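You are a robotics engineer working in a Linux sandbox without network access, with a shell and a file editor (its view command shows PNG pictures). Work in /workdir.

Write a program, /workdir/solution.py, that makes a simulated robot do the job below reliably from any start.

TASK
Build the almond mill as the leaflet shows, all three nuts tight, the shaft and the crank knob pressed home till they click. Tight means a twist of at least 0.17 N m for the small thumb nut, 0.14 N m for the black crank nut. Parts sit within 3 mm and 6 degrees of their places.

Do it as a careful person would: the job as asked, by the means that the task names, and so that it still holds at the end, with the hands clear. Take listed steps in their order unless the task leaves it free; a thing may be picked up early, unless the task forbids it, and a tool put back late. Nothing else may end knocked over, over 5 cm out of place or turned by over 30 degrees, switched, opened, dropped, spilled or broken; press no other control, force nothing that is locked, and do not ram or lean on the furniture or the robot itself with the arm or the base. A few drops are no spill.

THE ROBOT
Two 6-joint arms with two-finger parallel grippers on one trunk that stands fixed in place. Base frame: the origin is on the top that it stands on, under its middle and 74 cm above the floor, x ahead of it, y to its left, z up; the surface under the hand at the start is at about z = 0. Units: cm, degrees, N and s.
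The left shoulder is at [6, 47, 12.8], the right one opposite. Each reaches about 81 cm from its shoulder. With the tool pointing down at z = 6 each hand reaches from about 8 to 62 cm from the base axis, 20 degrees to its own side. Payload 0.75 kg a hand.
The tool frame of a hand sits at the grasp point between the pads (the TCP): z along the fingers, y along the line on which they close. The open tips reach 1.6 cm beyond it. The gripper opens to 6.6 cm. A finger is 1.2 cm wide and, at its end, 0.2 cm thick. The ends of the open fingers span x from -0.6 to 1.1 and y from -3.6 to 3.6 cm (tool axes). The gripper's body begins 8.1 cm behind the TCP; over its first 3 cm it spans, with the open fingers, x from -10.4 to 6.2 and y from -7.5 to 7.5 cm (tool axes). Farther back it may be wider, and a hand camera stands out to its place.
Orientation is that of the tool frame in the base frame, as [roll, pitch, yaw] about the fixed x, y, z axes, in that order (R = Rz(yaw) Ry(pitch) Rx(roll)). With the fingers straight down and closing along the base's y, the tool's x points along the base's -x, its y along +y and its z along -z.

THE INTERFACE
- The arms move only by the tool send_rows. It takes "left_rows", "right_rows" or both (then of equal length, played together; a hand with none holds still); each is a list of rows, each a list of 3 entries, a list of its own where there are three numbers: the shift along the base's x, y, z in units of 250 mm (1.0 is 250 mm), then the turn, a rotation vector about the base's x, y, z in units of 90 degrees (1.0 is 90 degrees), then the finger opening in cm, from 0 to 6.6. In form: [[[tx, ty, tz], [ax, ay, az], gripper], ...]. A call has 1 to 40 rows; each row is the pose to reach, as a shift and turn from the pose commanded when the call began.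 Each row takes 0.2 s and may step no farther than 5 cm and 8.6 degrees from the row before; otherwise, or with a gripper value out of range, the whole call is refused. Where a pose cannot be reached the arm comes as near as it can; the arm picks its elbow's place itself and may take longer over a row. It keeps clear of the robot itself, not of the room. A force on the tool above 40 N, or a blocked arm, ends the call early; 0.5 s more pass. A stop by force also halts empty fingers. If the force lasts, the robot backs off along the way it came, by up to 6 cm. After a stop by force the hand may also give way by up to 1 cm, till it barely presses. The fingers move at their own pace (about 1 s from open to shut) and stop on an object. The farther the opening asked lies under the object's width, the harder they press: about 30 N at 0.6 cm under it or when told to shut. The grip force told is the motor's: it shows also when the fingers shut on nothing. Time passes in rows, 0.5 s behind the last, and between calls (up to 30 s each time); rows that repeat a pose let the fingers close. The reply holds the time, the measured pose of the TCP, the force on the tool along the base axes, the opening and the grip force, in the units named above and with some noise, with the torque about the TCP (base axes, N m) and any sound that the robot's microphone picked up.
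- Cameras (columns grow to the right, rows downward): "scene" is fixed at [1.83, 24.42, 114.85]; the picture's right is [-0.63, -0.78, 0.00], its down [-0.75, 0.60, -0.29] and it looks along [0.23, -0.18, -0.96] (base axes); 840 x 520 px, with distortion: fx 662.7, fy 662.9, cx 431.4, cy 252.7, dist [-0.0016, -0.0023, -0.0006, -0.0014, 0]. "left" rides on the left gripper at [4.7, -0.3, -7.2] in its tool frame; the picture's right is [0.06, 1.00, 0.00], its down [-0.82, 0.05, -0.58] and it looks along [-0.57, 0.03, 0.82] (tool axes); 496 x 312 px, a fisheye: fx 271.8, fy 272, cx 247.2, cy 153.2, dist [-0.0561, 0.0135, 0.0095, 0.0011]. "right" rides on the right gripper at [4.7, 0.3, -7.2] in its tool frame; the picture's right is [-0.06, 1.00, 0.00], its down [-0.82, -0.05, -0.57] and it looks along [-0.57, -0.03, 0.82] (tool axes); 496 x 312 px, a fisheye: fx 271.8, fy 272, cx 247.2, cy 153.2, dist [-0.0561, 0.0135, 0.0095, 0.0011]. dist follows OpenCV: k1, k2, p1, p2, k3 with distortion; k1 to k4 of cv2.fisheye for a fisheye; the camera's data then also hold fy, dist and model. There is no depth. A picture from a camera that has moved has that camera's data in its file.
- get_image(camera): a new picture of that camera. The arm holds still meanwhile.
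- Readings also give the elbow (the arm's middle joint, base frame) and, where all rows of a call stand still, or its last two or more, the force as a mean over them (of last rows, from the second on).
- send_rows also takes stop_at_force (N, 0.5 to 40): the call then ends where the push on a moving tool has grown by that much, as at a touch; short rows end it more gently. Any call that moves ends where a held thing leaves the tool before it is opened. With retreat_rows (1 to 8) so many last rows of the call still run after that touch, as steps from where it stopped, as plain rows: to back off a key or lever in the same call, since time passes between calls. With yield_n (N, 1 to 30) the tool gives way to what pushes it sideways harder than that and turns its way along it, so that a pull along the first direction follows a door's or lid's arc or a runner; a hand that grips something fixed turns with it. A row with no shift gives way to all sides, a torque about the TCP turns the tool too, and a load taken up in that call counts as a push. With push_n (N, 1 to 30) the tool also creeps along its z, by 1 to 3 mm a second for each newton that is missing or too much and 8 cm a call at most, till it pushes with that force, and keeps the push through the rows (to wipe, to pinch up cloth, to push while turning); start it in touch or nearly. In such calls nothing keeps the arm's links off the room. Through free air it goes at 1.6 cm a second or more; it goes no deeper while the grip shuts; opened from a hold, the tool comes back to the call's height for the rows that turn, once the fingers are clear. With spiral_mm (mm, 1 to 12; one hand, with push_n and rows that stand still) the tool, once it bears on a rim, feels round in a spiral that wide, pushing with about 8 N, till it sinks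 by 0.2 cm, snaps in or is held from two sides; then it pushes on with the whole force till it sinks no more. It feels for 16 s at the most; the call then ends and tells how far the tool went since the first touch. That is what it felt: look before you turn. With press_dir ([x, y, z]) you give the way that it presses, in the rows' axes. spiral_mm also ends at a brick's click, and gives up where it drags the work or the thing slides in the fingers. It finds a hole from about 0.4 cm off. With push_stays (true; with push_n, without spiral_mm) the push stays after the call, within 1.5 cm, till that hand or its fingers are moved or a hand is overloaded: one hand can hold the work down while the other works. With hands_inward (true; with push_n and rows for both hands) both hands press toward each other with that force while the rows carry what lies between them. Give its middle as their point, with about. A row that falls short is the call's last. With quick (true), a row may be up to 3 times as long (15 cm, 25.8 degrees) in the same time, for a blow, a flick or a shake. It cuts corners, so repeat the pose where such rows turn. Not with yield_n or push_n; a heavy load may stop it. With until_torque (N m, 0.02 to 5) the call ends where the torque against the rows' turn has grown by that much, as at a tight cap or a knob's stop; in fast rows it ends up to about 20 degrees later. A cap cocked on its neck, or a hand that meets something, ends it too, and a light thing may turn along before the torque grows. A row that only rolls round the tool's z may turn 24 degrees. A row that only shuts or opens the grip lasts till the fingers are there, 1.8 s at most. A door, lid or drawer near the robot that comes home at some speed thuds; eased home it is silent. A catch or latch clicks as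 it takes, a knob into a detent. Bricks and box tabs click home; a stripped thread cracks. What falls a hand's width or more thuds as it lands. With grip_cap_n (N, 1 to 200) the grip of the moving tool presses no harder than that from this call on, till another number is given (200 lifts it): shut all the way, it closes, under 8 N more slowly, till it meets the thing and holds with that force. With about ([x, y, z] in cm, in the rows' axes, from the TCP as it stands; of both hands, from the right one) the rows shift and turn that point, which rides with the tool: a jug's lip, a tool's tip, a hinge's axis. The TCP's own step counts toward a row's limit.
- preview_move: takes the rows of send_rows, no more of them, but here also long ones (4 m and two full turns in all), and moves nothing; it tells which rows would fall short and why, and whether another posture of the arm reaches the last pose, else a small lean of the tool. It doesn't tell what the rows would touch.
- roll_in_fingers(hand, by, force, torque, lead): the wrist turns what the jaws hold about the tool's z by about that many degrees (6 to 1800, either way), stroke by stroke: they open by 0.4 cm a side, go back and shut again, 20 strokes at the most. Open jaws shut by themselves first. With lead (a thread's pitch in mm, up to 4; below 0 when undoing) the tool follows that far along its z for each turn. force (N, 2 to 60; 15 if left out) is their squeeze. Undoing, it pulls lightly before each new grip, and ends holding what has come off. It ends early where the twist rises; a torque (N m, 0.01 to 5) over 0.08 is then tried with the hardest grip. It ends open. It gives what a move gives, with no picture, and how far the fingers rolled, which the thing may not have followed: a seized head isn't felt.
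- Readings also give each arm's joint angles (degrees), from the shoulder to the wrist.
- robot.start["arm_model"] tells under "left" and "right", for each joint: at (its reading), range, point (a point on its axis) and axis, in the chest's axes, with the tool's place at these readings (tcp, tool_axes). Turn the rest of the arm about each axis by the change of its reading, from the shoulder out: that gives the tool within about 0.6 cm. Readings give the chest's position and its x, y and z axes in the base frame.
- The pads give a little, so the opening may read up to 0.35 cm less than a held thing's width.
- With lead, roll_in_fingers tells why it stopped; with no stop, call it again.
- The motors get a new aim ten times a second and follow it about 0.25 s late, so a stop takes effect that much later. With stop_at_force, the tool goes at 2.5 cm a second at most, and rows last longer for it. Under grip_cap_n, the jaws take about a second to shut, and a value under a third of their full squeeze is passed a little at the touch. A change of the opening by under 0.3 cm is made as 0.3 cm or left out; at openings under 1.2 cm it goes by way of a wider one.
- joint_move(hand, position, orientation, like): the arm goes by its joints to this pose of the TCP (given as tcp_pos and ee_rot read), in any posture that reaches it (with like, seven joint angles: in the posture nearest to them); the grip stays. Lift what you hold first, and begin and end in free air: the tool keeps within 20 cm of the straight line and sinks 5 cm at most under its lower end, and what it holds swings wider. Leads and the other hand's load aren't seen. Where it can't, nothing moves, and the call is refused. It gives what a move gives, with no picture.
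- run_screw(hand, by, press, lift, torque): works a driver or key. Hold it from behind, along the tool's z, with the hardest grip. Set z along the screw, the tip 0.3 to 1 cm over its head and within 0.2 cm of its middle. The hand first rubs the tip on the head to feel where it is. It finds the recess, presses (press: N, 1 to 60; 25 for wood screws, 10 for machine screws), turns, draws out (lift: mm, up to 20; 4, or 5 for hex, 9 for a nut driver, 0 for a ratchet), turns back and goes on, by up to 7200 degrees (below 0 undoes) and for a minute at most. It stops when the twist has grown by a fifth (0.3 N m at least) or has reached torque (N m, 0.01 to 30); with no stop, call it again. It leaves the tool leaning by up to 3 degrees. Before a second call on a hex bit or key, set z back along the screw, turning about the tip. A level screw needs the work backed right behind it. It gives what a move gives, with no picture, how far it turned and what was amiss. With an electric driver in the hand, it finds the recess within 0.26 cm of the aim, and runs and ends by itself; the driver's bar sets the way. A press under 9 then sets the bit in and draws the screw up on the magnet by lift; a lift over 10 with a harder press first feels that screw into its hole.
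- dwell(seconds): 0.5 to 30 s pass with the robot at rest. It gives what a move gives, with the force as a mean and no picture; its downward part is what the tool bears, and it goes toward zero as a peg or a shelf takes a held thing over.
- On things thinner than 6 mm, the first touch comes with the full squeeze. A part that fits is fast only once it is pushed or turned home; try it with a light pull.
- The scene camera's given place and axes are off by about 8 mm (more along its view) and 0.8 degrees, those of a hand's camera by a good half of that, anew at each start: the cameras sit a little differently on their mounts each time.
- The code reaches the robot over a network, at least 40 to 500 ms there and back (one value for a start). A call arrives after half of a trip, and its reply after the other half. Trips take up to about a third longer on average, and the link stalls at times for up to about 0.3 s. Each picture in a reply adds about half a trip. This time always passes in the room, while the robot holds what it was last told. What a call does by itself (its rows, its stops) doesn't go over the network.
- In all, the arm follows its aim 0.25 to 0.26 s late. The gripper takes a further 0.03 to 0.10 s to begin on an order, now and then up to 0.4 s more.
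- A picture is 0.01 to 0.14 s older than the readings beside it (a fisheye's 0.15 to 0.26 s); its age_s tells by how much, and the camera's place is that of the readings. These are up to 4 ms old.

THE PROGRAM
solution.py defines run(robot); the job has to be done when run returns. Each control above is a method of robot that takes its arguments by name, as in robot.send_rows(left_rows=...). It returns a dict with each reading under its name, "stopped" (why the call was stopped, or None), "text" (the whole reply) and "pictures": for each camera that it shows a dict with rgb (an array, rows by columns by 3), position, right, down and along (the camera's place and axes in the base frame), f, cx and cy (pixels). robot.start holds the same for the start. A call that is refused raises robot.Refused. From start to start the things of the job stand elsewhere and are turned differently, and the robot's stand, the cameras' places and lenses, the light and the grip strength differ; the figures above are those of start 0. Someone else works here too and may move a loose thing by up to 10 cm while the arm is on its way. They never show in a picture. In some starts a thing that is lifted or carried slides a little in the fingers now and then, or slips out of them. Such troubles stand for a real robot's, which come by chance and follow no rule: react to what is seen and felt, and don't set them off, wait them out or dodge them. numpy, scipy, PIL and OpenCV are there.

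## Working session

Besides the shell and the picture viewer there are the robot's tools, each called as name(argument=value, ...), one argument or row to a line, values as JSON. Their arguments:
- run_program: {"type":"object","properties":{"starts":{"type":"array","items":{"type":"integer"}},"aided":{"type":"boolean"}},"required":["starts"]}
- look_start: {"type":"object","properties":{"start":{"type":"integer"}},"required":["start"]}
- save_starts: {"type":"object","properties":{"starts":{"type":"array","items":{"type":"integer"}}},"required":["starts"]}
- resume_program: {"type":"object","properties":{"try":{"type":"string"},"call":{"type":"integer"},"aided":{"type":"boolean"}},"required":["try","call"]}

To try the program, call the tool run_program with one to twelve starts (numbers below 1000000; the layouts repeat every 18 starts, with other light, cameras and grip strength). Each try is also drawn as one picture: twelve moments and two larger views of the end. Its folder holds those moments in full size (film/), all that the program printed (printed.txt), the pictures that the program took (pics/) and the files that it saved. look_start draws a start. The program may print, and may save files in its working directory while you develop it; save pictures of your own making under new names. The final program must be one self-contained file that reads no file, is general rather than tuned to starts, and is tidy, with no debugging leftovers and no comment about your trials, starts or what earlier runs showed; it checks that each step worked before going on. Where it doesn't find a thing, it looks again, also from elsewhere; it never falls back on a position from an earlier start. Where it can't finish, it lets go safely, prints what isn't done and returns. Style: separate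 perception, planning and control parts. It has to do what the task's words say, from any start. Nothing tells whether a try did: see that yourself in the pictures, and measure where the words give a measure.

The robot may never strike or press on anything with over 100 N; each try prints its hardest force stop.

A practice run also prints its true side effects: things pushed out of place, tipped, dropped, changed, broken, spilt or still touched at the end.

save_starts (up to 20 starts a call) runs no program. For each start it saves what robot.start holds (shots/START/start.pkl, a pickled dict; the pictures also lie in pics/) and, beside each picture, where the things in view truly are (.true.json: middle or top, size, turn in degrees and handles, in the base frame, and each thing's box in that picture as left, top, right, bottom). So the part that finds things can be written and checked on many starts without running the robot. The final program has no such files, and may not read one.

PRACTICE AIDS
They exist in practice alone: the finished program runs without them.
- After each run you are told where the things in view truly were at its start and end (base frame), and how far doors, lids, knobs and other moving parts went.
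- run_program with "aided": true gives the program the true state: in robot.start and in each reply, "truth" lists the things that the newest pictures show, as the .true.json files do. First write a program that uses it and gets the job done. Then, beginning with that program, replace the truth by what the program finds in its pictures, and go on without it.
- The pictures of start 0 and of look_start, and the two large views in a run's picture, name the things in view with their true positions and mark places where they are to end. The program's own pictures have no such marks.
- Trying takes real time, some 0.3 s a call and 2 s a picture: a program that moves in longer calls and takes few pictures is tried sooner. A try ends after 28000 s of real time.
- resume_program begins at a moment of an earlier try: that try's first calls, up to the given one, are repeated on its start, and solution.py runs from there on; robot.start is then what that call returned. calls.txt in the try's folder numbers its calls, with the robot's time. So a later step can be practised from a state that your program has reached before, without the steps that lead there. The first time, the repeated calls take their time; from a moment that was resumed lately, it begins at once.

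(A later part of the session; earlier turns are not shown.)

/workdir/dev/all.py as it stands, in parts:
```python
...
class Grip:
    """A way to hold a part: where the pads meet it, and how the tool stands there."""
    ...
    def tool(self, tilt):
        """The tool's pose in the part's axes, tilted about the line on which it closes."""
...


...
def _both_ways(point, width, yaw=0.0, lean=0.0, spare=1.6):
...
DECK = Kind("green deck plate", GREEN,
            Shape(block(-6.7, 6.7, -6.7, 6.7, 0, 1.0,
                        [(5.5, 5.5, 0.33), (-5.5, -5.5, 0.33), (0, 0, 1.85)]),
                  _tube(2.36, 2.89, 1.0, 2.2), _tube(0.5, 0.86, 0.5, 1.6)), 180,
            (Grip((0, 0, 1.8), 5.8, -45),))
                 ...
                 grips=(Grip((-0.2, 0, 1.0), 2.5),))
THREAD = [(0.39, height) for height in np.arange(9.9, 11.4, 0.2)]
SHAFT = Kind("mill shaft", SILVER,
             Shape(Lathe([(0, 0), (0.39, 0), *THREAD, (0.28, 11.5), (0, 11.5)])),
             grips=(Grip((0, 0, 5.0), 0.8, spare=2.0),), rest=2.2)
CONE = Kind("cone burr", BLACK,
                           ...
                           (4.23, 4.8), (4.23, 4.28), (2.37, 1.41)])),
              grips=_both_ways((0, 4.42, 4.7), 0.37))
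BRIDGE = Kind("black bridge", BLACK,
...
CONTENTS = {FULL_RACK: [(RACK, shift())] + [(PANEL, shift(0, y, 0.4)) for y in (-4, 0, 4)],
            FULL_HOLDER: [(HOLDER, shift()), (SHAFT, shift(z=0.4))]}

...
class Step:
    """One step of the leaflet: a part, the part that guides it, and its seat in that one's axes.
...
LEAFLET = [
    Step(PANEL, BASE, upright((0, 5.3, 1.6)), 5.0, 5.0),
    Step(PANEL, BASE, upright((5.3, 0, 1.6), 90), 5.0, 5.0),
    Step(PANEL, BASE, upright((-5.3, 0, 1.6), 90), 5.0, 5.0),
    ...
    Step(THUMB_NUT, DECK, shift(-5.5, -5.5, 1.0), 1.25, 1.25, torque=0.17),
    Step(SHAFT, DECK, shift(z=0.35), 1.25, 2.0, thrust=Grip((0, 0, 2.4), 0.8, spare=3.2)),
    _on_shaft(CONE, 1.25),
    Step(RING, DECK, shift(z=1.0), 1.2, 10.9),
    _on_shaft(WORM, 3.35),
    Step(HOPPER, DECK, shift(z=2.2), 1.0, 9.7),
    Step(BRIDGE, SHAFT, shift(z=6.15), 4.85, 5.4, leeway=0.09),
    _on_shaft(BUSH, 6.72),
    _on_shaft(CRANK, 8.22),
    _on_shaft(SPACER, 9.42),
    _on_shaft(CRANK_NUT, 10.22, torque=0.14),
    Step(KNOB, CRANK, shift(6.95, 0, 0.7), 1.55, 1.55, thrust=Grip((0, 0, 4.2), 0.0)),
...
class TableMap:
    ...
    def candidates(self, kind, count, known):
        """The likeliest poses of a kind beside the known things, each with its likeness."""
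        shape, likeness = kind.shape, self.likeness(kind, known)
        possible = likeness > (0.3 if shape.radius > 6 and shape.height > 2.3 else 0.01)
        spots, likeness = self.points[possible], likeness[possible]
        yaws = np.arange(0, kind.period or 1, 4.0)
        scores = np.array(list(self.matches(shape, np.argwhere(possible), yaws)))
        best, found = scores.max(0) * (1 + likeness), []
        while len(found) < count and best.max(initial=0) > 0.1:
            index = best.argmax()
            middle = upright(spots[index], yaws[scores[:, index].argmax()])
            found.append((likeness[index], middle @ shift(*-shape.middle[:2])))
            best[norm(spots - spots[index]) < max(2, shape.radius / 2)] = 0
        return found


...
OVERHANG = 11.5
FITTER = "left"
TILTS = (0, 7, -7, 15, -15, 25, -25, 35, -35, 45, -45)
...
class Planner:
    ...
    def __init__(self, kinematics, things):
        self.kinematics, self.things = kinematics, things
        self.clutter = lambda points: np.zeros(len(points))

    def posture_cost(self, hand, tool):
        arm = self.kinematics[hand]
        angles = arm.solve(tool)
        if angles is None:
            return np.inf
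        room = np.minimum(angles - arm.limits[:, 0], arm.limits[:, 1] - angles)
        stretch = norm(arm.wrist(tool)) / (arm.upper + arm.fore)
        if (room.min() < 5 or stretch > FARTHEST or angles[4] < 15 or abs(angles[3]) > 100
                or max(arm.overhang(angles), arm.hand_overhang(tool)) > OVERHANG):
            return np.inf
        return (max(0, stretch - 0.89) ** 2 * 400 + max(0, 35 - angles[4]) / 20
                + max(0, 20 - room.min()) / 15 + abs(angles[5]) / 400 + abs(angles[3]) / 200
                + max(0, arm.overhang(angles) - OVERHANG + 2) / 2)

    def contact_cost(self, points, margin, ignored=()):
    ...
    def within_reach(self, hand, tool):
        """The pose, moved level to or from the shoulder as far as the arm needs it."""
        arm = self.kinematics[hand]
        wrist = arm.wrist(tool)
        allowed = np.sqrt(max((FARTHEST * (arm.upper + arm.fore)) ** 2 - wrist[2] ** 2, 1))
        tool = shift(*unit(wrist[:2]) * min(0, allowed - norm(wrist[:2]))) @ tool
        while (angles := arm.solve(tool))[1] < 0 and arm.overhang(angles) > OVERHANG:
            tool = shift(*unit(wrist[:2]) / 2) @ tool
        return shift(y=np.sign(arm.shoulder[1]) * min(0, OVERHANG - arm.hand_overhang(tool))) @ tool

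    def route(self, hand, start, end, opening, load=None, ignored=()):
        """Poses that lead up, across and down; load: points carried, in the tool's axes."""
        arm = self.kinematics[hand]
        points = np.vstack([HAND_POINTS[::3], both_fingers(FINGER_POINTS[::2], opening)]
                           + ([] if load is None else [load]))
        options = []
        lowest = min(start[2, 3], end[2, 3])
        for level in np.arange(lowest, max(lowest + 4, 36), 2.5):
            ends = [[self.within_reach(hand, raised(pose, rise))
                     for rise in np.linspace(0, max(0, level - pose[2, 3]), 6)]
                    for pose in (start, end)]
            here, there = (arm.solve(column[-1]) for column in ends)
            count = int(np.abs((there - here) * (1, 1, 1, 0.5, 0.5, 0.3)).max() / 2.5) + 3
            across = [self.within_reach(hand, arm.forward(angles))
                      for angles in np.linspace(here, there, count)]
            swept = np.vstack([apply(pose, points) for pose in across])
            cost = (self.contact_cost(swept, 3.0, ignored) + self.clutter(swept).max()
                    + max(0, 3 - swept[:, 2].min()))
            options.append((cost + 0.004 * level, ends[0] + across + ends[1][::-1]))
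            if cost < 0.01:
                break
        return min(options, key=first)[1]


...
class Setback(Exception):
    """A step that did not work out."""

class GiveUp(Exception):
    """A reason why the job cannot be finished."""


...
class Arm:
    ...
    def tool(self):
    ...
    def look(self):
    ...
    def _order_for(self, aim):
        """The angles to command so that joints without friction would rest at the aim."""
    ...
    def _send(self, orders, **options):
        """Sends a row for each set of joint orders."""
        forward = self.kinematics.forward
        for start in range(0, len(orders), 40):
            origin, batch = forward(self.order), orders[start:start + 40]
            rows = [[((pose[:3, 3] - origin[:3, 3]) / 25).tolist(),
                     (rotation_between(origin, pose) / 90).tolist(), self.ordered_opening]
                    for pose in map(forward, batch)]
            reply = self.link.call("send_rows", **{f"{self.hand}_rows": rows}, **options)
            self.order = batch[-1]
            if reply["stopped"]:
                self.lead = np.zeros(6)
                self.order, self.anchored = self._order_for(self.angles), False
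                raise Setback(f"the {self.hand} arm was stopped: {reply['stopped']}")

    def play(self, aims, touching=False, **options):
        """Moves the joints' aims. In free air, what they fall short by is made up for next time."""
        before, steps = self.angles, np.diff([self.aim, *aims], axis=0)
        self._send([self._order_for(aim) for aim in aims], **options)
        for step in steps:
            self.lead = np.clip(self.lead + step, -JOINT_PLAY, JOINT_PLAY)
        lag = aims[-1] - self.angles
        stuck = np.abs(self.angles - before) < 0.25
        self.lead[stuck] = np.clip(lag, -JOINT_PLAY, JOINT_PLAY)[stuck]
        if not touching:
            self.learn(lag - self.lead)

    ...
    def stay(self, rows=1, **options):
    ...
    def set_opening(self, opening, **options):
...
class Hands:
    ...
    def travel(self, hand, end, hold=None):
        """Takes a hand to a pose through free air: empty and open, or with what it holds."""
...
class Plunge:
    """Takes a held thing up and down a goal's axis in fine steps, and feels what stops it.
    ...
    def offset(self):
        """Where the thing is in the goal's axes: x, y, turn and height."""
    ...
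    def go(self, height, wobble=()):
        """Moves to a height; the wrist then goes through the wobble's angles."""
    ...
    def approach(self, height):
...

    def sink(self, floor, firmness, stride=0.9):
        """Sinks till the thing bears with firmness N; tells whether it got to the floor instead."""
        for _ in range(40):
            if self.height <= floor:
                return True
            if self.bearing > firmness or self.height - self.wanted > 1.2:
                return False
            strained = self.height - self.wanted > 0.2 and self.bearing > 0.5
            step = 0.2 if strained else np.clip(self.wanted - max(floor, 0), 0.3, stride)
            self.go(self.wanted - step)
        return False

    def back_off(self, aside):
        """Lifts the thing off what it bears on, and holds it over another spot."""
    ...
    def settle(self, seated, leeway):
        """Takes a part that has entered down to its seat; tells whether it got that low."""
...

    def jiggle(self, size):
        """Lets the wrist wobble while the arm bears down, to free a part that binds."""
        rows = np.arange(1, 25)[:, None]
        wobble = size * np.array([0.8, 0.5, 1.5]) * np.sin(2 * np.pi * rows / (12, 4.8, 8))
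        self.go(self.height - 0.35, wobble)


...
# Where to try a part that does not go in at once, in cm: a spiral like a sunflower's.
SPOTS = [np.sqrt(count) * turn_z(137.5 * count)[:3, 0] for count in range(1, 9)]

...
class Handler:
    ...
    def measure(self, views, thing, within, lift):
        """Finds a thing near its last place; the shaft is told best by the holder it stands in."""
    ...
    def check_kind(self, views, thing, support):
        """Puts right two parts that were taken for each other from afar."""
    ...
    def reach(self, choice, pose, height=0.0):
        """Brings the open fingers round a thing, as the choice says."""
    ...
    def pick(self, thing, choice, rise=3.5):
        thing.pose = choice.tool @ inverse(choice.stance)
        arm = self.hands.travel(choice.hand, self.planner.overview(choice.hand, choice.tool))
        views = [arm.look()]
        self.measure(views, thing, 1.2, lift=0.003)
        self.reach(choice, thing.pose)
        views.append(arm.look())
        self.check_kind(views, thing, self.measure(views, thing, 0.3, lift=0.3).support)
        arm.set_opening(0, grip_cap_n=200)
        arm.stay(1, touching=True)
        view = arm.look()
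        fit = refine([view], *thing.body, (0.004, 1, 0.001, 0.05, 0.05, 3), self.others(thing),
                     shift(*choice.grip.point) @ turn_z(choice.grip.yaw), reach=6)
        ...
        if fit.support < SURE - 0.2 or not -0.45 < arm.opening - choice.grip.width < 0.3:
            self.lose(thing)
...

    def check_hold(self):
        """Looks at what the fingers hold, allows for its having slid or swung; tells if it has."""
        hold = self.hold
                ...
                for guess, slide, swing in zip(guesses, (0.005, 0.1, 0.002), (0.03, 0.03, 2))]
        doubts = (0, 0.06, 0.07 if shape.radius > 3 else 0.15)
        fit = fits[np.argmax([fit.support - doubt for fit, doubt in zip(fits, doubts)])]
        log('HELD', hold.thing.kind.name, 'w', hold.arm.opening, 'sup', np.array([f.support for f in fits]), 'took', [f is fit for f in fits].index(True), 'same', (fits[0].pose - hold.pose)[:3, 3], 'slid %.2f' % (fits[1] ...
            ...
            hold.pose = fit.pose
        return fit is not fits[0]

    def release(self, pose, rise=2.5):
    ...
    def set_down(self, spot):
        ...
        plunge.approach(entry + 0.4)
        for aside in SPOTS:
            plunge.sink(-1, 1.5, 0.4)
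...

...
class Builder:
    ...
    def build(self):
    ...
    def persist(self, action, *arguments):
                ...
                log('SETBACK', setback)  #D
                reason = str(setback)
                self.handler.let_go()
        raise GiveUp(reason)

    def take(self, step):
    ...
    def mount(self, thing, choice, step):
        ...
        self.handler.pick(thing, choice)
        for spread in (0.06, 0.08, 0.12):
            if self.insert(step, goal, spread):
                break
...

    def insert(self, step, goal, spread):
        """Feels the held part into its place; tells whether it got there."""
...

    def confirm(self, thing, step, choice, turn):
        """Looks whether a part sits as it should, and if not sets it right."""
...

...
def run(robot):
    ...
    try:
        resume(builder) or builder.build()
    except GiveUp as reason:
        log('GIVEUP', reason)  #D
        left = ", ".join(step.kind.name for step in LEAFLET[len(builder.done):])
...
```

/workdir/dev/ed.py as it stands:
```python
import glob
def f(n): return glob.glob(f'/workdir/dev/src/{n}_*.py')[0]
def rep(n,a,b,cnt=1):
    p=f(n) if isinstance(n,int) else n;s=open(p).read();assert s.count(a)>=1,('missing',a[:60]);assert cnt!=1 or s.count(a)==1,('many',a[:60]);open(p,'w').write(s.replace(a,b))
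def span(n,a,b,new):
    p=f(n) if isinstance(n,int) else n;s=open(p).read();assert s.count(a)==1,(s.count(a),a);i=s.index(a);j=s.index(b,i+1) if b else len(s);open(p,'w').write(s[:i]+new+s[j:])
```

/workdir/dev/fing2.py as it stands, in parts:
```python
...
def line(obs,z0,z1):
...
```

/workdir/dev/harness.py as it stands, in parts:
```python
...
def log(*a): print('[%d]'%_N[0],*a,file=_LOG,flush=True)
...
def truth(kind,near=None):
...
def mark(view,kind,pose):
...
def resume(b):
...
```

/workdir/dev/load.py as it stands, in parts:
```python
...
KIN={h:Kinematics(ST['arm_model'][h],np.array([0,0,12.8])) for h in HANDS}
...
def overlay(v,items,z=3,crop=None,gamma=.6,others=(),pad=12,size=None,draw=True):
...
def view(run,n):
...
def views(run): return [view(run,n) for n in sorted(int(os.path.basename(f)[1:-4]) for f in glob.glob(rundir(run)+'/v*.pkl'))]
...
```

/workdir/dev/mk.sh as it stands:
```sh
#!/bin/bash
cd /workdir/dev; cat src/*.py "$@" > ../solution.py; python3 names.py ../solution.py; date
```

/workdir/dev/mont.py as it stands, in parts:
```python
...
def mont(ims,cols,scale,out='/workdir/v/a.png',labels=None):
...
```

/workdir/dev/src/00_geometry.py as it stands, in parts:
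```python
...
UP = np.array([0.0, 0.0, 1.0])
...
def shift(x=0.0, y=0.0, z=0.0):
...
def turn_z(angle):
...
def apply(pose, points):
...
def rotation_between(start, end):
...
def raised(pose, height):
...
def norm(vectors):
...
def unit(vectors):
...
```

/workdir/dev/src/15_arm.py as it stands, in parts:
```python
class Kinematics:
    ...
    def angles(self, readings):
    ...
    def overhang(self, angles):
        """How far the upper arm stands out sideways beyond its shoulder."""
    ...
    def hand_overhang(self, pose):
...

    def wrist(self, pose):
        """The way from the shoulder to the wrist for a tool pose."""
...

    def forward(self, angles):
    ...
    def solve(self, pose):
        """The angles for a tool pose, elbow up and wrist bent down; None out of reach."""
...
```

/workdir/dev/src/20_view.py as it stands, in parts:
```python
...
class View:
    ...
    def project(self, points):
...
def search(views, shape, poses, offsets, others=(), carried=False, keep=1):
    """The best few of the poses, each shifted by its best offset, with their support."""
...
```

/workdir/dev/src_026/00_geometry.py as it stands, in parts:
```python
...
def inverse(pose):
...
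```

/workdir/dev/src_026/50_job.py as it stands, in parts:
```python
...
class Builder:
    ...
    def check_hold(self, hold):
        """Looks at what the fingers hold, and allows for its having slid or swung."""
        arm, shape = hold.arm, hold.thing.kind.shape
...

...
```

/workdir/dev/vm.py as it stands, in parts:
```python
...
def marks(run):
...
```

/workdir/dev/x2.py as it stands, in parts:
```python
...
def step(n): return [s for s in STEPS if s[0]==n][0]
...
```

```bash
cd /workdir/dev; cat > t.py <<'E'
from load import *
D=[x for x in pickle.load(open('self.pkl','rb')) if x[0]<4 and KIN[x[1]].solve(x[6])[1]>-35]
D=[x for x in D if norm(x[6][:2,3]-KIN[x[1]].shoulder[:2])>10.6];print(len(D))
tw=np.array([KIN[x[1]].solve(x[6])[5] for x in D])
for b in (6,9,12):
  W=np.array([apply(x[6],(0,0,-b))-(*KIN[x[1]].shoulder[:2],0) for x in D]);r=norm(W[...,:2]);z=W[...,2]
  for zc in (8,12.8):
    d=np.hypot(r,z-np.clip(z,0,zc));print(b,zc,*[np.percentile(d[(abs(tw)>=a)&(abs(tw)<a+30)],(0,50,100)).round(1) for a in range(0,180,30)])
W=np.array([apply(x[6],(0,0,-9))-KIN[x[1]].shoulder for x in D]);d=norm(W)
for i in np.argsort(-d)[:10]: print(np.array(D[i][2:6]),d[i].round(1),norm(D[i][6][:2,3]-KIN[D[i][1]].shoulder[:2]).round(1),KIN[D[i][1]].solve(D[i][6]))
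E
python3 t.py
```

```text
283
6 8 [13.6 16.5 18.7] [14.2 16.9 18.5] [16.  17.2 21.9] [15.9 17.1 18.1] [14.5 17.1 21.2] [15.3 16.7 18.5]
6 12.8 [13.  16.  18.5] [12.3 16.5 18.5] [15.2 16.9 21.9] [15.4 16.9 18.1] [12.1 16.6 21.2] [14.9 16.3 17.9]
9 8 [13.9 17.7 21. ] [16.1 18.  19.3] [15.4 18.  20.6] [15.9 17.9 18.6] [16.2 18.1 20.7] [16.1 18.6 20.9]
9 12.8 [13.5 16.7 19.5] [13.7 16.9 19.1] [14.8 16.8 20.5] [14.6 16.8 18.2] [13.8 17.1 20.5] [15.  17.4 19.3]
12 8 [14.6 19.7 23.5] [16.4 19.2 21.1] [15.4 19.1 20.4] [16.4 19.1 20.2] [17.  19.5 21.8] [17.4 20.7 23.4]
12 12.8 [13.2 18.1 21.6] [15.2 17.5 19.8] [14.  17.5 19.2] [14.3 17.4 18.3] [15.6 17.7 19.9] [15.6 19.  21.5]
[  70.68    1.75   35.   -149.25] 20.9 24.8 [ 49.26 -11.38 158.79  72.29  28.4   63.42]
[-36.27   1.63  15.   153.05] 20.7 22.6 [ -28.82  -14.64  152.94  -16.84   30.32 -131.87]
[-20.44   5.05  35.   146.69] 19.6 23.7 [  3.61 -21.57 157.27 -54.01  36.65 -80.18]
[23.3   9.5  35.   40.08] 19.5 14.8 [ 40.66 -10.55 136.3  -12.81  87.17 -18.29]
[-29.42   9.42 -35.   149.4 ] 19.3 14.3 [ -42.98  -10.2   136.11    9.69   87.92 -166.26]
[-23.53   3.94  35.   -49.43] 19.3 15.5 [-44.28  -2.01 141.12  16.72  73.15  19.16]
[ 38.68   2.19 -35.    55.9 ] 19.3 21.4 [   6.32   -9.55  155.38   52.14   46.56 -129.36]
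[ 16.74   3.22 -35.   -78.33] 19.3 19.5 [ 49.86  -7.14 149.42 -38.67  58.7  138.2 ]
[ 108.21    9.17  -35.   -133.38] 19.2 14.9 [128.28 -10.96 137.5  -14.9   85.67 158.89]
[-24.9    2.81  25.   -70.61] 19.2 17.5 [-46.29  -7.76 146.08  21.58  60.44  35.37]
```

```bash
cd /workdir/dev; cat > t.py <<'E'
from vm import *
ims=[]
for run,n in (('028_start20',576),('028_start21',659),('028_start24',813)):
    v=view(run,n);p=[p for m,k,p in marks(run) if m==n][0]
    ims.append(overlay(v,[(SHAFT.shape,p)],z=1))
mont(ims,3,1)
E
python3 t.py
```

```text
(no output)
```

View /workdir/v/a.png

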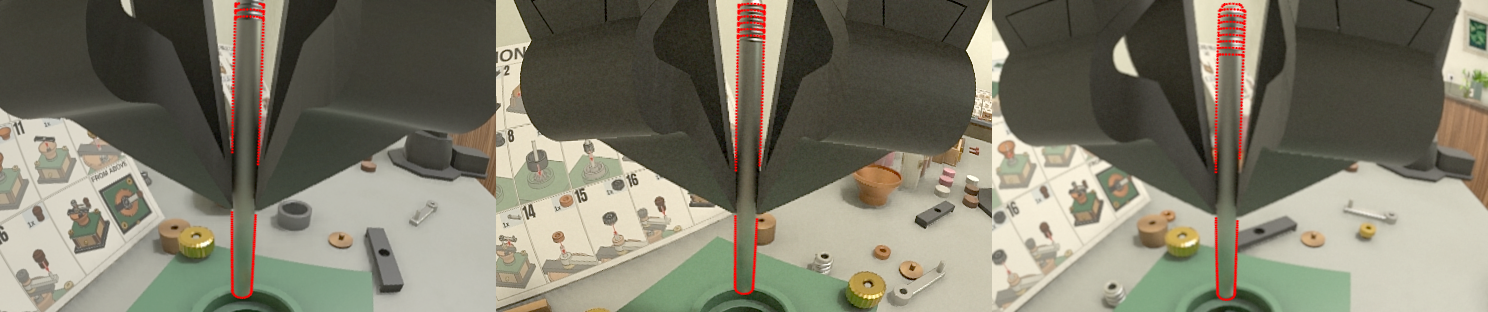

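```bash
cd /workdir/dev; cat > t.py <<'E'
from vm import *
ims=[]
for run,n in (('028_start20',573),('028_start21',656),('028_start24',810),('028_start22',700),('028_start19',628)):
  p=[p for m,k,p in marks(run) if m==n][0];v0=view(run,n)
  for v in (view(run,n+3),):
    q=v.tool@inverse(v0.tool)@p
    e=unit(apply(inverse(q),v.eye)*(1,1,0));s=np.cross(UP,e)
    z=np.r_[np.arange(12,8.8,-.01),np.arange(1,-.6,-.01)];a=np.arange(-.6,.6,.01)
    pts=z[:,None,None]*UP+a[None,:,None]*s+np.sqrt(np.maximum(.39**2-a**2,0))[None,:,None]*e
    im=cv2.remap(v.rgb,v.project(apply(q,pts)).astype(np.float32),None,cv2.INTER_CUBIC)
    for h in (11.5,11,10.5,10,9.5,9,0.5,0):
        i=int(np.abs(z-h).argmin());cv2.line(im,(0,i),(10,i),(255,0,0));cv2.putText(im,str(h),(0,i-2),0,.3,(255,0,0))
    ims.append(im)
mont(ims,5,1.3)
E
python3 t.py
```

```text
(no output)
```

View /workdir/v/a.png

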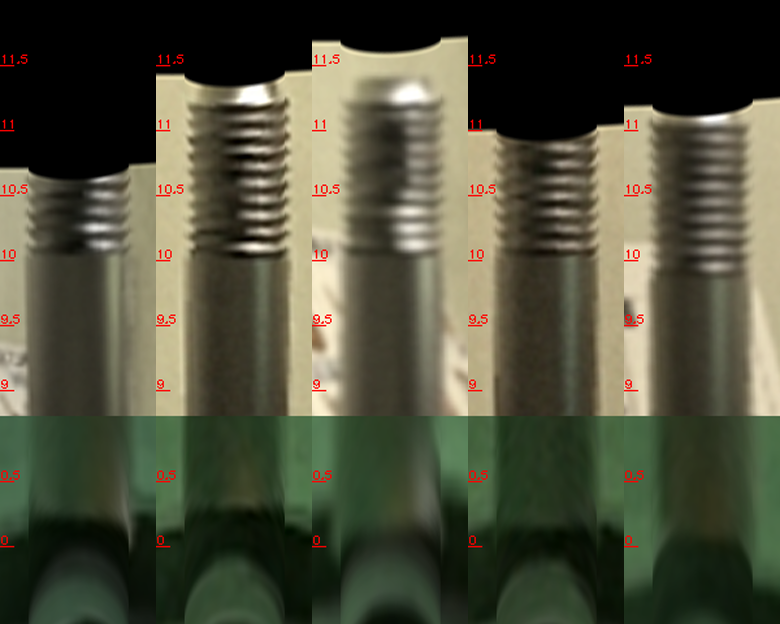

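```bash
cd /workdir/dev; cat > hs.py <<'E'
import glob,re,sys,collections
import numpy as np
T=collections.defaultdict(lambda:collections.defaultdict(list))
N='pa pa pa dr de nu nu sh co ri wo ho br bu cr sp bn kn'.split()
for d in sum((glob.glob(f'/workdir/runs/{a}_*') for a in sys.argv[1:]),[]):
    cur=None
    for l in open(d+'/log.txt',errors='ignore'):
        w=l.split()
        if len(w)<3: continue
        vec=[np.array(x.split(),float) for x in re.findall(r'\[([-\d. ]+)\]',l)][1:]
        if w[1]=='CHECKPOINT': cur=T[N[int(w[2])]]
        if cur is None: continue
        if w[1]=='TAP' and w[2]=='False': cur['tap'].append(float(w[4]))
        if w[1]=='BOTTOM': cur['bot'].append(vec[0][3])
        if w[1]=='GRIPPED': cur['w'].append(float(re.search(r' w ([\d.]+)',l)[1]));cur['dz'].append(vec[1][2]);cur['gs'].append(float(re.search(r'sup ([\d.]+)',l)[1]))
        if w[1]=='PLACED': cur['pz'].append(vec[0][2]);cur['pxy'].append(np.hypot(*vec[0][:2]));cur['ps'].append(float(re.search(r'sup ([\d.]+)',l)[1]))
for k,v in T.items(): print(k,*('%s(%d) %s'%(a,len(b),'/'.join(('%.2f'%x).replace('0.','.') for x in np.percentile(b,(0,50,100)))) for a,b in sorted(v.items())))
E
python3 hs.py 028; python3 -c "
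import json;print([(t['name'],t['size']) for t in json.load(open('/workdir/shots/1/pics/000_scene.true.json')) if 'shaft' in t['name'] or 'knob' in t['name'] or 'nut' in t['name']])" 2>&1 | tail -1
```

```text
pa bot(24) -.28/-.14/-.05 dz(25) -.23/-.04/.13 gs(25) .55/.81/.92 ps(24) .74/.91/.95 pxy(24) .03/.12/.22 pz(24) -.17/-.04/.11 tap(9) -.36/-.17/-.02 w(25) .66/.69/.70
dr bot(8) -.06/-.04/.05 dz(11) -.06/.01/.11 gs(11) .46/.81/.88 ps(9) .83/.86/.90 pxy(9) .03/.09/.38 pz(9) -.06/-.02/.01 w(11) .70/.72/.73
de bot(8) -.06/-.03/.06 dz(9) -.15/-.06/.01 gs(9) .62/.67/.72 ps(8) .67/.72/.78 pxy(8) .09/.14/.22 pz(8) -.09/-.01/.08 w(9) 5.56/5.58/5.59
nu bot(13) .43/.49/.60 dz(21) -.18/.03/1.00 gs(21) .28/.68/.76 tap(8) -.20/-.15/-.07 w(21) .00/2.37/2.39
sh bot(5) .17/.36/.40 dz(6) -.24/-.07/.20 gs(6) .64/.73/.78 ps(5) .62/.65/.71 pxy(5) .01/.03/.06 pz(5) .00/.01/.04 tap(1) -.02/-.02/-.02 w(6) .67/.68/.69
co bot(4) .03/.12/.21 dz(5) -.19/-.10/.17 gs(5) .45/.55/.58 ps(4) .65/.68/.70 pxy(4) .03/.08/.08 pz(4) -.11/-.05/.09 tap(1) -.03/-.03/-.03 w(5) 1.65/1.68/1.73
ri bot(4) .11/.16/.31 dz(4) -.07/-.03/.04 gs(4) .63/.66/.68 ps(4) .63/.67/.74 pxy(4) .04/.07/.16 pz(4) -.11/-.06/-.02 w(4) 4.35/4.42/4.47
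wo bot(4) -.06/-.03/.14 dz(6) -.36/-.13/.11 gs(6) .38/.45/.59 ps(4) .50/.58/.67 pxy(4) .09/.14/.23 pz(4) -.11/-.02/.04 tap(1) -.25/-.25/-.25 w(6) 1.88/1.97/2.02
ho bot(4) -.21/-.08/.36 dz(10) -.41/-.09/.08 gs(10) .30/.76/.92 ps(4) .79/.86/.87 pxy(4) .11/.13/.22 pz(4) .01/.04/.22 tap(2) -.43/-.42/-.41 w(10) .29/.46/.70
br bot(4) -.04/.08/.09 dz(9) -.31/-.11/.14 gs(9) .65/.75/.87 ps(5) .75/.83/.86 pxy(5) .03/.06/.17 pz(5) .03/.07/.24 w(9) 2.33/2.34/2.38
bu bot(3) -.07/.10/.27 dz(8) -.35/-.09/.34 gs(8) .30/.65/.77 ps(3) .74/.77/.79 pxy(3) .04/.05/.09 pz(3) -.21/.15/.39 w(8) 2.06/2.17/2.28
cr bot(1) -.83/-.83/-.83 dz(6) -.22/-.12/.15 gs(6) .17/.42/.77 w(6) 1.52/1.54/1.54
TypeError: string indices must be integers, not 'str'
```

```bash
cd /workdir/dev; python3 - <<'E'
from ed import *
rep(17,"THREAD = [(0.39, height) for height in np.arange(9.9, 11.4, 0.2)]","THREAD = [(0.39, height) for height in np.arange(9.92, 11.1, 0.125)]")
rep(17,"(0.28, 11.5), (0, 11.5)","(0.28, 11.3), (0, 11.3)")
rep(17,"Grip((0, 0, 5.0), 0.8, spare=2.0),), rest=2.2)","Grip((0, 0, 4.9), 0.8, spare=2.0),), rest=2.1)")
rep(17,"(SHAFT, shift(z=0.4))","(SHAFT, shift(z=0.5))")
rep(17,"_both_ways((0, 4.42, 4.7), 0.37)","_both_ways((0, 4.42, 4.85), 0.35)")
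rep(18,"Step(SHAFT, DECK, shift(z=0.35), 1.25, 2.0,","Step(SHAFT, DECK, shift(z=0.45), 1.15, 2.0,")
for a,b in (("CONE, 1.25","CONE, 1.2"),("WORM, 3.35","WORM, 3.25"),("z=6.15","z=6.07"),("BUSH, 6.72","BUSH, 6.64"),("CRANK, 8.22","CRANK, 8.14"),("SPACER, 9.42","SPACER, 9.34"),("CRANK_NUT, 10.22","CRANK_NUT, 10.14")): rep(18,a,b)
rep(18,"1.6)), 5.0, 5.0),","1.6)), 4.9, 5.0),");rep(18,"90), 5.0, 5.0),","90), 4.9, 5.0),",2)
rep(15,'''    def wrist(self, pose):''','''    def hand_gap(self, pose):
        """How far the hand's middle is from the shoulder."""
        return norm(apply(pose, (0, 0, -9)) - self.shoulder)

    def wrist(self, pose):''')
rep(30,'''FITTER = "left"''','''# With its hand nearer to the shoulder than this, the robot may find its own body in the way.
NEAREST = 19.0
FITTER = "left"''')
rep(30,'''        self.clutter = lambda points: np.zeros(len(points))
''','''        self.clutter = lambda points: np.zeros(len(points))
        self.nearest = NEAREST - 2
''')
rep(30,'''                or max(arm.overhang(angles), arm.hand_overhang(tool)) > OVERHANG):''','''                or angles[2] > 152 or arm.hand_gap(tool) < self.nearest
                or max(arm.overhang(angles), arm.hand_overhang(tool)) > OVERHANG):''')
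rep(30,'''                + max(0, arm.overhang(angles) - OVERHANG + 2) / 2)''','''                + max(0, arm.overhang(angles) - OVERHANG + 2) / 2
                + max(0, NEAREST - arm.hand_gap(tool)) ** 2 / 2)''')
span(30,"        while (angles := arm.solve(tool))[1] < 0","    def route",'''        while ((angles := arm.solve(tool))[1] < 0 and arm.overhang(angles) > OVERHANG
               or arm.hand_gap(tool) < self.nearest + 2.5):
            tool = shift(*unit(wrist[:2]) / 4) @ tool
        tool = arm.forward(np.clip(angles, arm.limits[:, 0] + 3, arm.limits[:, 1] - 3))
        return shift(y=np.sign(arm.shoulder[1]) * min(0, OVERHANG - arm.hand_overhang(tool))) @ tool

''')
rep(30,'"""The pose, moved level to or from the shoulder as far as the arm needs it."""','"""The pose, moved to or from the shoulder as far as the arm needs it."""')
rep(40,'''class GiveUp(''','''class FellShort(Setback):
    """A pose that the robot would not take."""


class GiveUp(''')
span(40,'''            if reply["stopped"]:''','''    def play(''','''            if reply["stopped"] or "out of reach" in reply["text"]:
                self.lead = np.zeros(6)
                self.order, self.anchored = self._order_for(self.angles), False
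                if reply["stopped"]:
                    raise Setback(f"the {self.hand} arm was stopped: {reply['stopped']}")
                raise FellShort(f"the {self.hand} arm fell short of a pose")

''')
rep(24,"best[norm(spots - spots[index]) < max(2, shape.radius / 2)] = 0","best[norm(spots - spots[index]) < max(2, (shape.high - shape.low)[:2].min() / 3)] = 0")
rep(45,'''    def jiggle(self, size):''','''    def jiggle(self, size, push=0.35):''')
rep(45,"self.go(self.height - 0.35, wobble)","self.go(self.height - push, wobble)")
span(50,"        self.reach(choice, thing.pose)\n","        arm.stay(1, touching=True)",'''        plunge = self.reach(choice, thing.pose, 0.45)
        views.append(arm.look())
        self.check_kind(views, thing, self.measure(views, thing, 0.3, lift=0.3).support)
        plunge.goal = thing.pose
        plunge.grasp(choice.grip.width)
''')
rep(45,'''    def sink(self, floor''','''    def grasp(self, width):
        """Shuts the fingers at the goal; a little higher if they touch the table or a wider part."""
        self.go(0)
        if self.bearing > 2:
            self.go(self.height + 0.15)
        self.arm.set_opening(0, grip_cap_n=200)
        if 0.03 < (excess := self.arm.opening - width) < 0.5:
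            log('REGRIP', excess)  #D
            self.arm.set_opening(width + 1.2)
            self.go(self.wanted + excess + 0.1)
            self.arm.set_opening(0)

    def sink(self, floor''')
rep(50,'''"""Looks at what the fingers hold, allows for its having slid or swung; tells if it has."""''','''"""Looks at what the fingers hold, and allows for its having slid or swung."""''')
rep(50,"        doubts = (0, 0.06, 0.07 if shape.radius > 3 else 0.15)\n","""        far = norm((fits[1].pose - hold.pose)[:3, 3]) > 0.3
        doubts = (0, 0.05 if far else 0.15, 0.07 if shape.radius > 3 else 0.15)
""")
rep(50,"        return fit is not fits[0]\n","")
rep(50,'''                reason = str(setback)
''','''                reason = str(setback)
                self.planner.nearest += isinstance(setback, FellShort)
''')
rep(50,'''        for spread in (0.06, 0.08, 0.12):
            if self.insert(step, goal, spread):''','''        for spots in (0.06 * SPOTS, -0.08 * SPOTS[1:], 0.12 * SPOTS):
            if self.insert(step, goal, spots):''')
rep(50,"SPOTS = [np.sqrt(count) * turn_z(137.5 * count)[:3, 0] for count in range(1, 9)]","SPOTS = np.array([np.sqrt(count) * turn_z(137.5 * count)[:3, 0] for count in range(9)])")
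rep(50,"        for aside in SPOTS:","        for aside in SPOTS[1:]:")
span(50,"    def insert(","    def confirm(",'''    def insert(self, step, goal, spots):
        """Feels the held part into its place; tells whether it got there."""
        hold, large = self.handler.hold, step.kind.shape.radius > 3
        self.hands.travel(FITTER, raised(goal @ inverse(hold.pose), step.rise + 2.5), hold)
        self.handler.check_hold()
        plunge = Plunge(hold.arm, hold.pose, goal, step.entry)
        plunge.aside = spots[0]
        plunge.approach(step.entry + 0.35)
        seated = step.entry - 0.4 if step.torque or step.thrust else 0.4
        for spot in spots[1:]:
            plunge.go(step.entry - (0.3 if large else 0.45))
            entered = plunge.sink(step.entry - 0.45, 1.5, 0.3) or plunge.height < seated
            log('TAP', entered, 'h %.2f' % (plunge.height - step.entry), plunge.offset[:3], 'bear %.1f' % plunge.bearing)  #D
            if not entered:
                plunge.back_off(spot)
            elif large and self.hangs(plunge) or not plunge.settle(seated, step.leeway):
                mark(hold.arm.look(), step.kind, hold.arm.tool @ hold.pose); log('STUCK', plunge.offset, truth(step.kind, goal))  #D
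                break
            else:
                log('BOTTOM', plunge.offset)  #D
                return True
        plunge.go(step.rise + 1.5)
        return False

    def hangs(self, plunge):
        """Tells whether a part has caught by a corner, and swings on though it is shaken."""
        swing = 0.0
        for size in (1, 1.5):
            self.handler.check_hold()
            swing, before = norm(rotation_between(plunge.held, self.handler.hold.pose)), swing
            if swing < before + 1:
                return False
            log('CAUGHT', swing)  #D
            plunge.jiggle(size, 0.15)
            plunge.sink(plunge.height - 0.3, 2.5, 0.3)
        self.handler.check_hold()
        return norm(rotation_between(plunge.held, self.handler.hold.pose)) > 4

''')
E
grep -n "def truth" -A4 harness.py | head -1; python3 - <<'E'
import sys;sys.path.insert(0,'/workdir/dev')
from ed import *
rep(50,"        resume(builder) or builder.build()\n","        resume(builder) or builder.build()\n        log('END')  #D\n")
E
./mk.sh harness.py; python3 plantest.py | cut -c1-200
```

```text
27:def truth(kind,near=None):
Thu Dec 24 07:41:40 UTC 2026
18 10s nut:1.7/7 nut:l-35!2.1>0.0 shaf:5.2/35 burr:r>0.9/7 burr:1.4/7 worm:r>0.9/7 bush:2.1/15 cran:1.6/7 knob:2.9/15
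19 3s shaf:4.7/35
20 8s nut:1.2/7 shaf:4.8/35 burr:r35!2.3>0.9/7 burr:r>0.9/7 cran:r>1.3/7 knob:2.7/15
21 15s pane:2.5 nut:1.1/7 nut:l-25!1.3>0.0 shaf:5.0/35 burr:1.4/7 burr:1.6/7 worm:r>1.3/7 brid:r>2.1 bush:r>1.3/7 cran:r!2.6>1.5 spac:r>1.1/7 nut:1.1/7 knob:1.7/-7
22 6s nut:1.1/7 shaf:5.2/35 brid:r-7>1.1/7 cran:r-25!1.8>2.2/7 knob:3.0/15
23 9s nut:l-35!1.8>1.1/7 shaf:4.8/35 burr:0.9/7 burr:0.9/7 bush:l15!1.5>0.4 knob:2.1/15
24 12s pane:1.4 draw:l-35!3.6>0.2 nut:2.3/15 nut:l-25!1.3>0.0 shaf:4.9/35 burr:1.2/7 burr:1.2/7 worm:1.4/7 brid:r>1.4/7 bush:r>1.1/7 cran:r>2.2/7 spac:r15>1.0/7 nut:1.0/7 knob:3.4/25
25 17s pane:2.9/-15 pane:2.0/7 nut:3.1/15 nut:l-25!1.3>0.0 shaf:4.8/35 burr:r7>2.0/15 burr:2.0/15 worm:r>1.9/15 hopp:r>2.0 brid:r>2.8/15 bush:r>1.9/15 cran:r-7>3.5/15 spac:r>1.9/15 nut:4.8/15 knob:3.6
26 15s pane:1.7/7 pane:3.3/-15 nut:3.2/15 nut:l-35!1.8>0.0 shaf:5.6/35 burr:2.0/15 burr:2.0/15 worm:2.4/15 hopp:r>2.1 brid:r>2.5/15 bush:r>1.9/15 cran:r>6.5/-7 spac:r>1.9/15 nut:1.9/15 knob:4.3/25
27 9s nut:1.6/7 shaf:5.1/35 burr:0.9/7 bush:r-7>0.9/7 cran:r>1.5/7 knob:3.7/-25
28 5s draw:1.7/-7 shaf:4.7/35 knob:2.0/15
29 7s nut:1.3/7 shaf:4.9/35 worm:0.9/7 cran:r>1.3/7 nut:l-35!1.8>0.3 knob:2.3/15
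```

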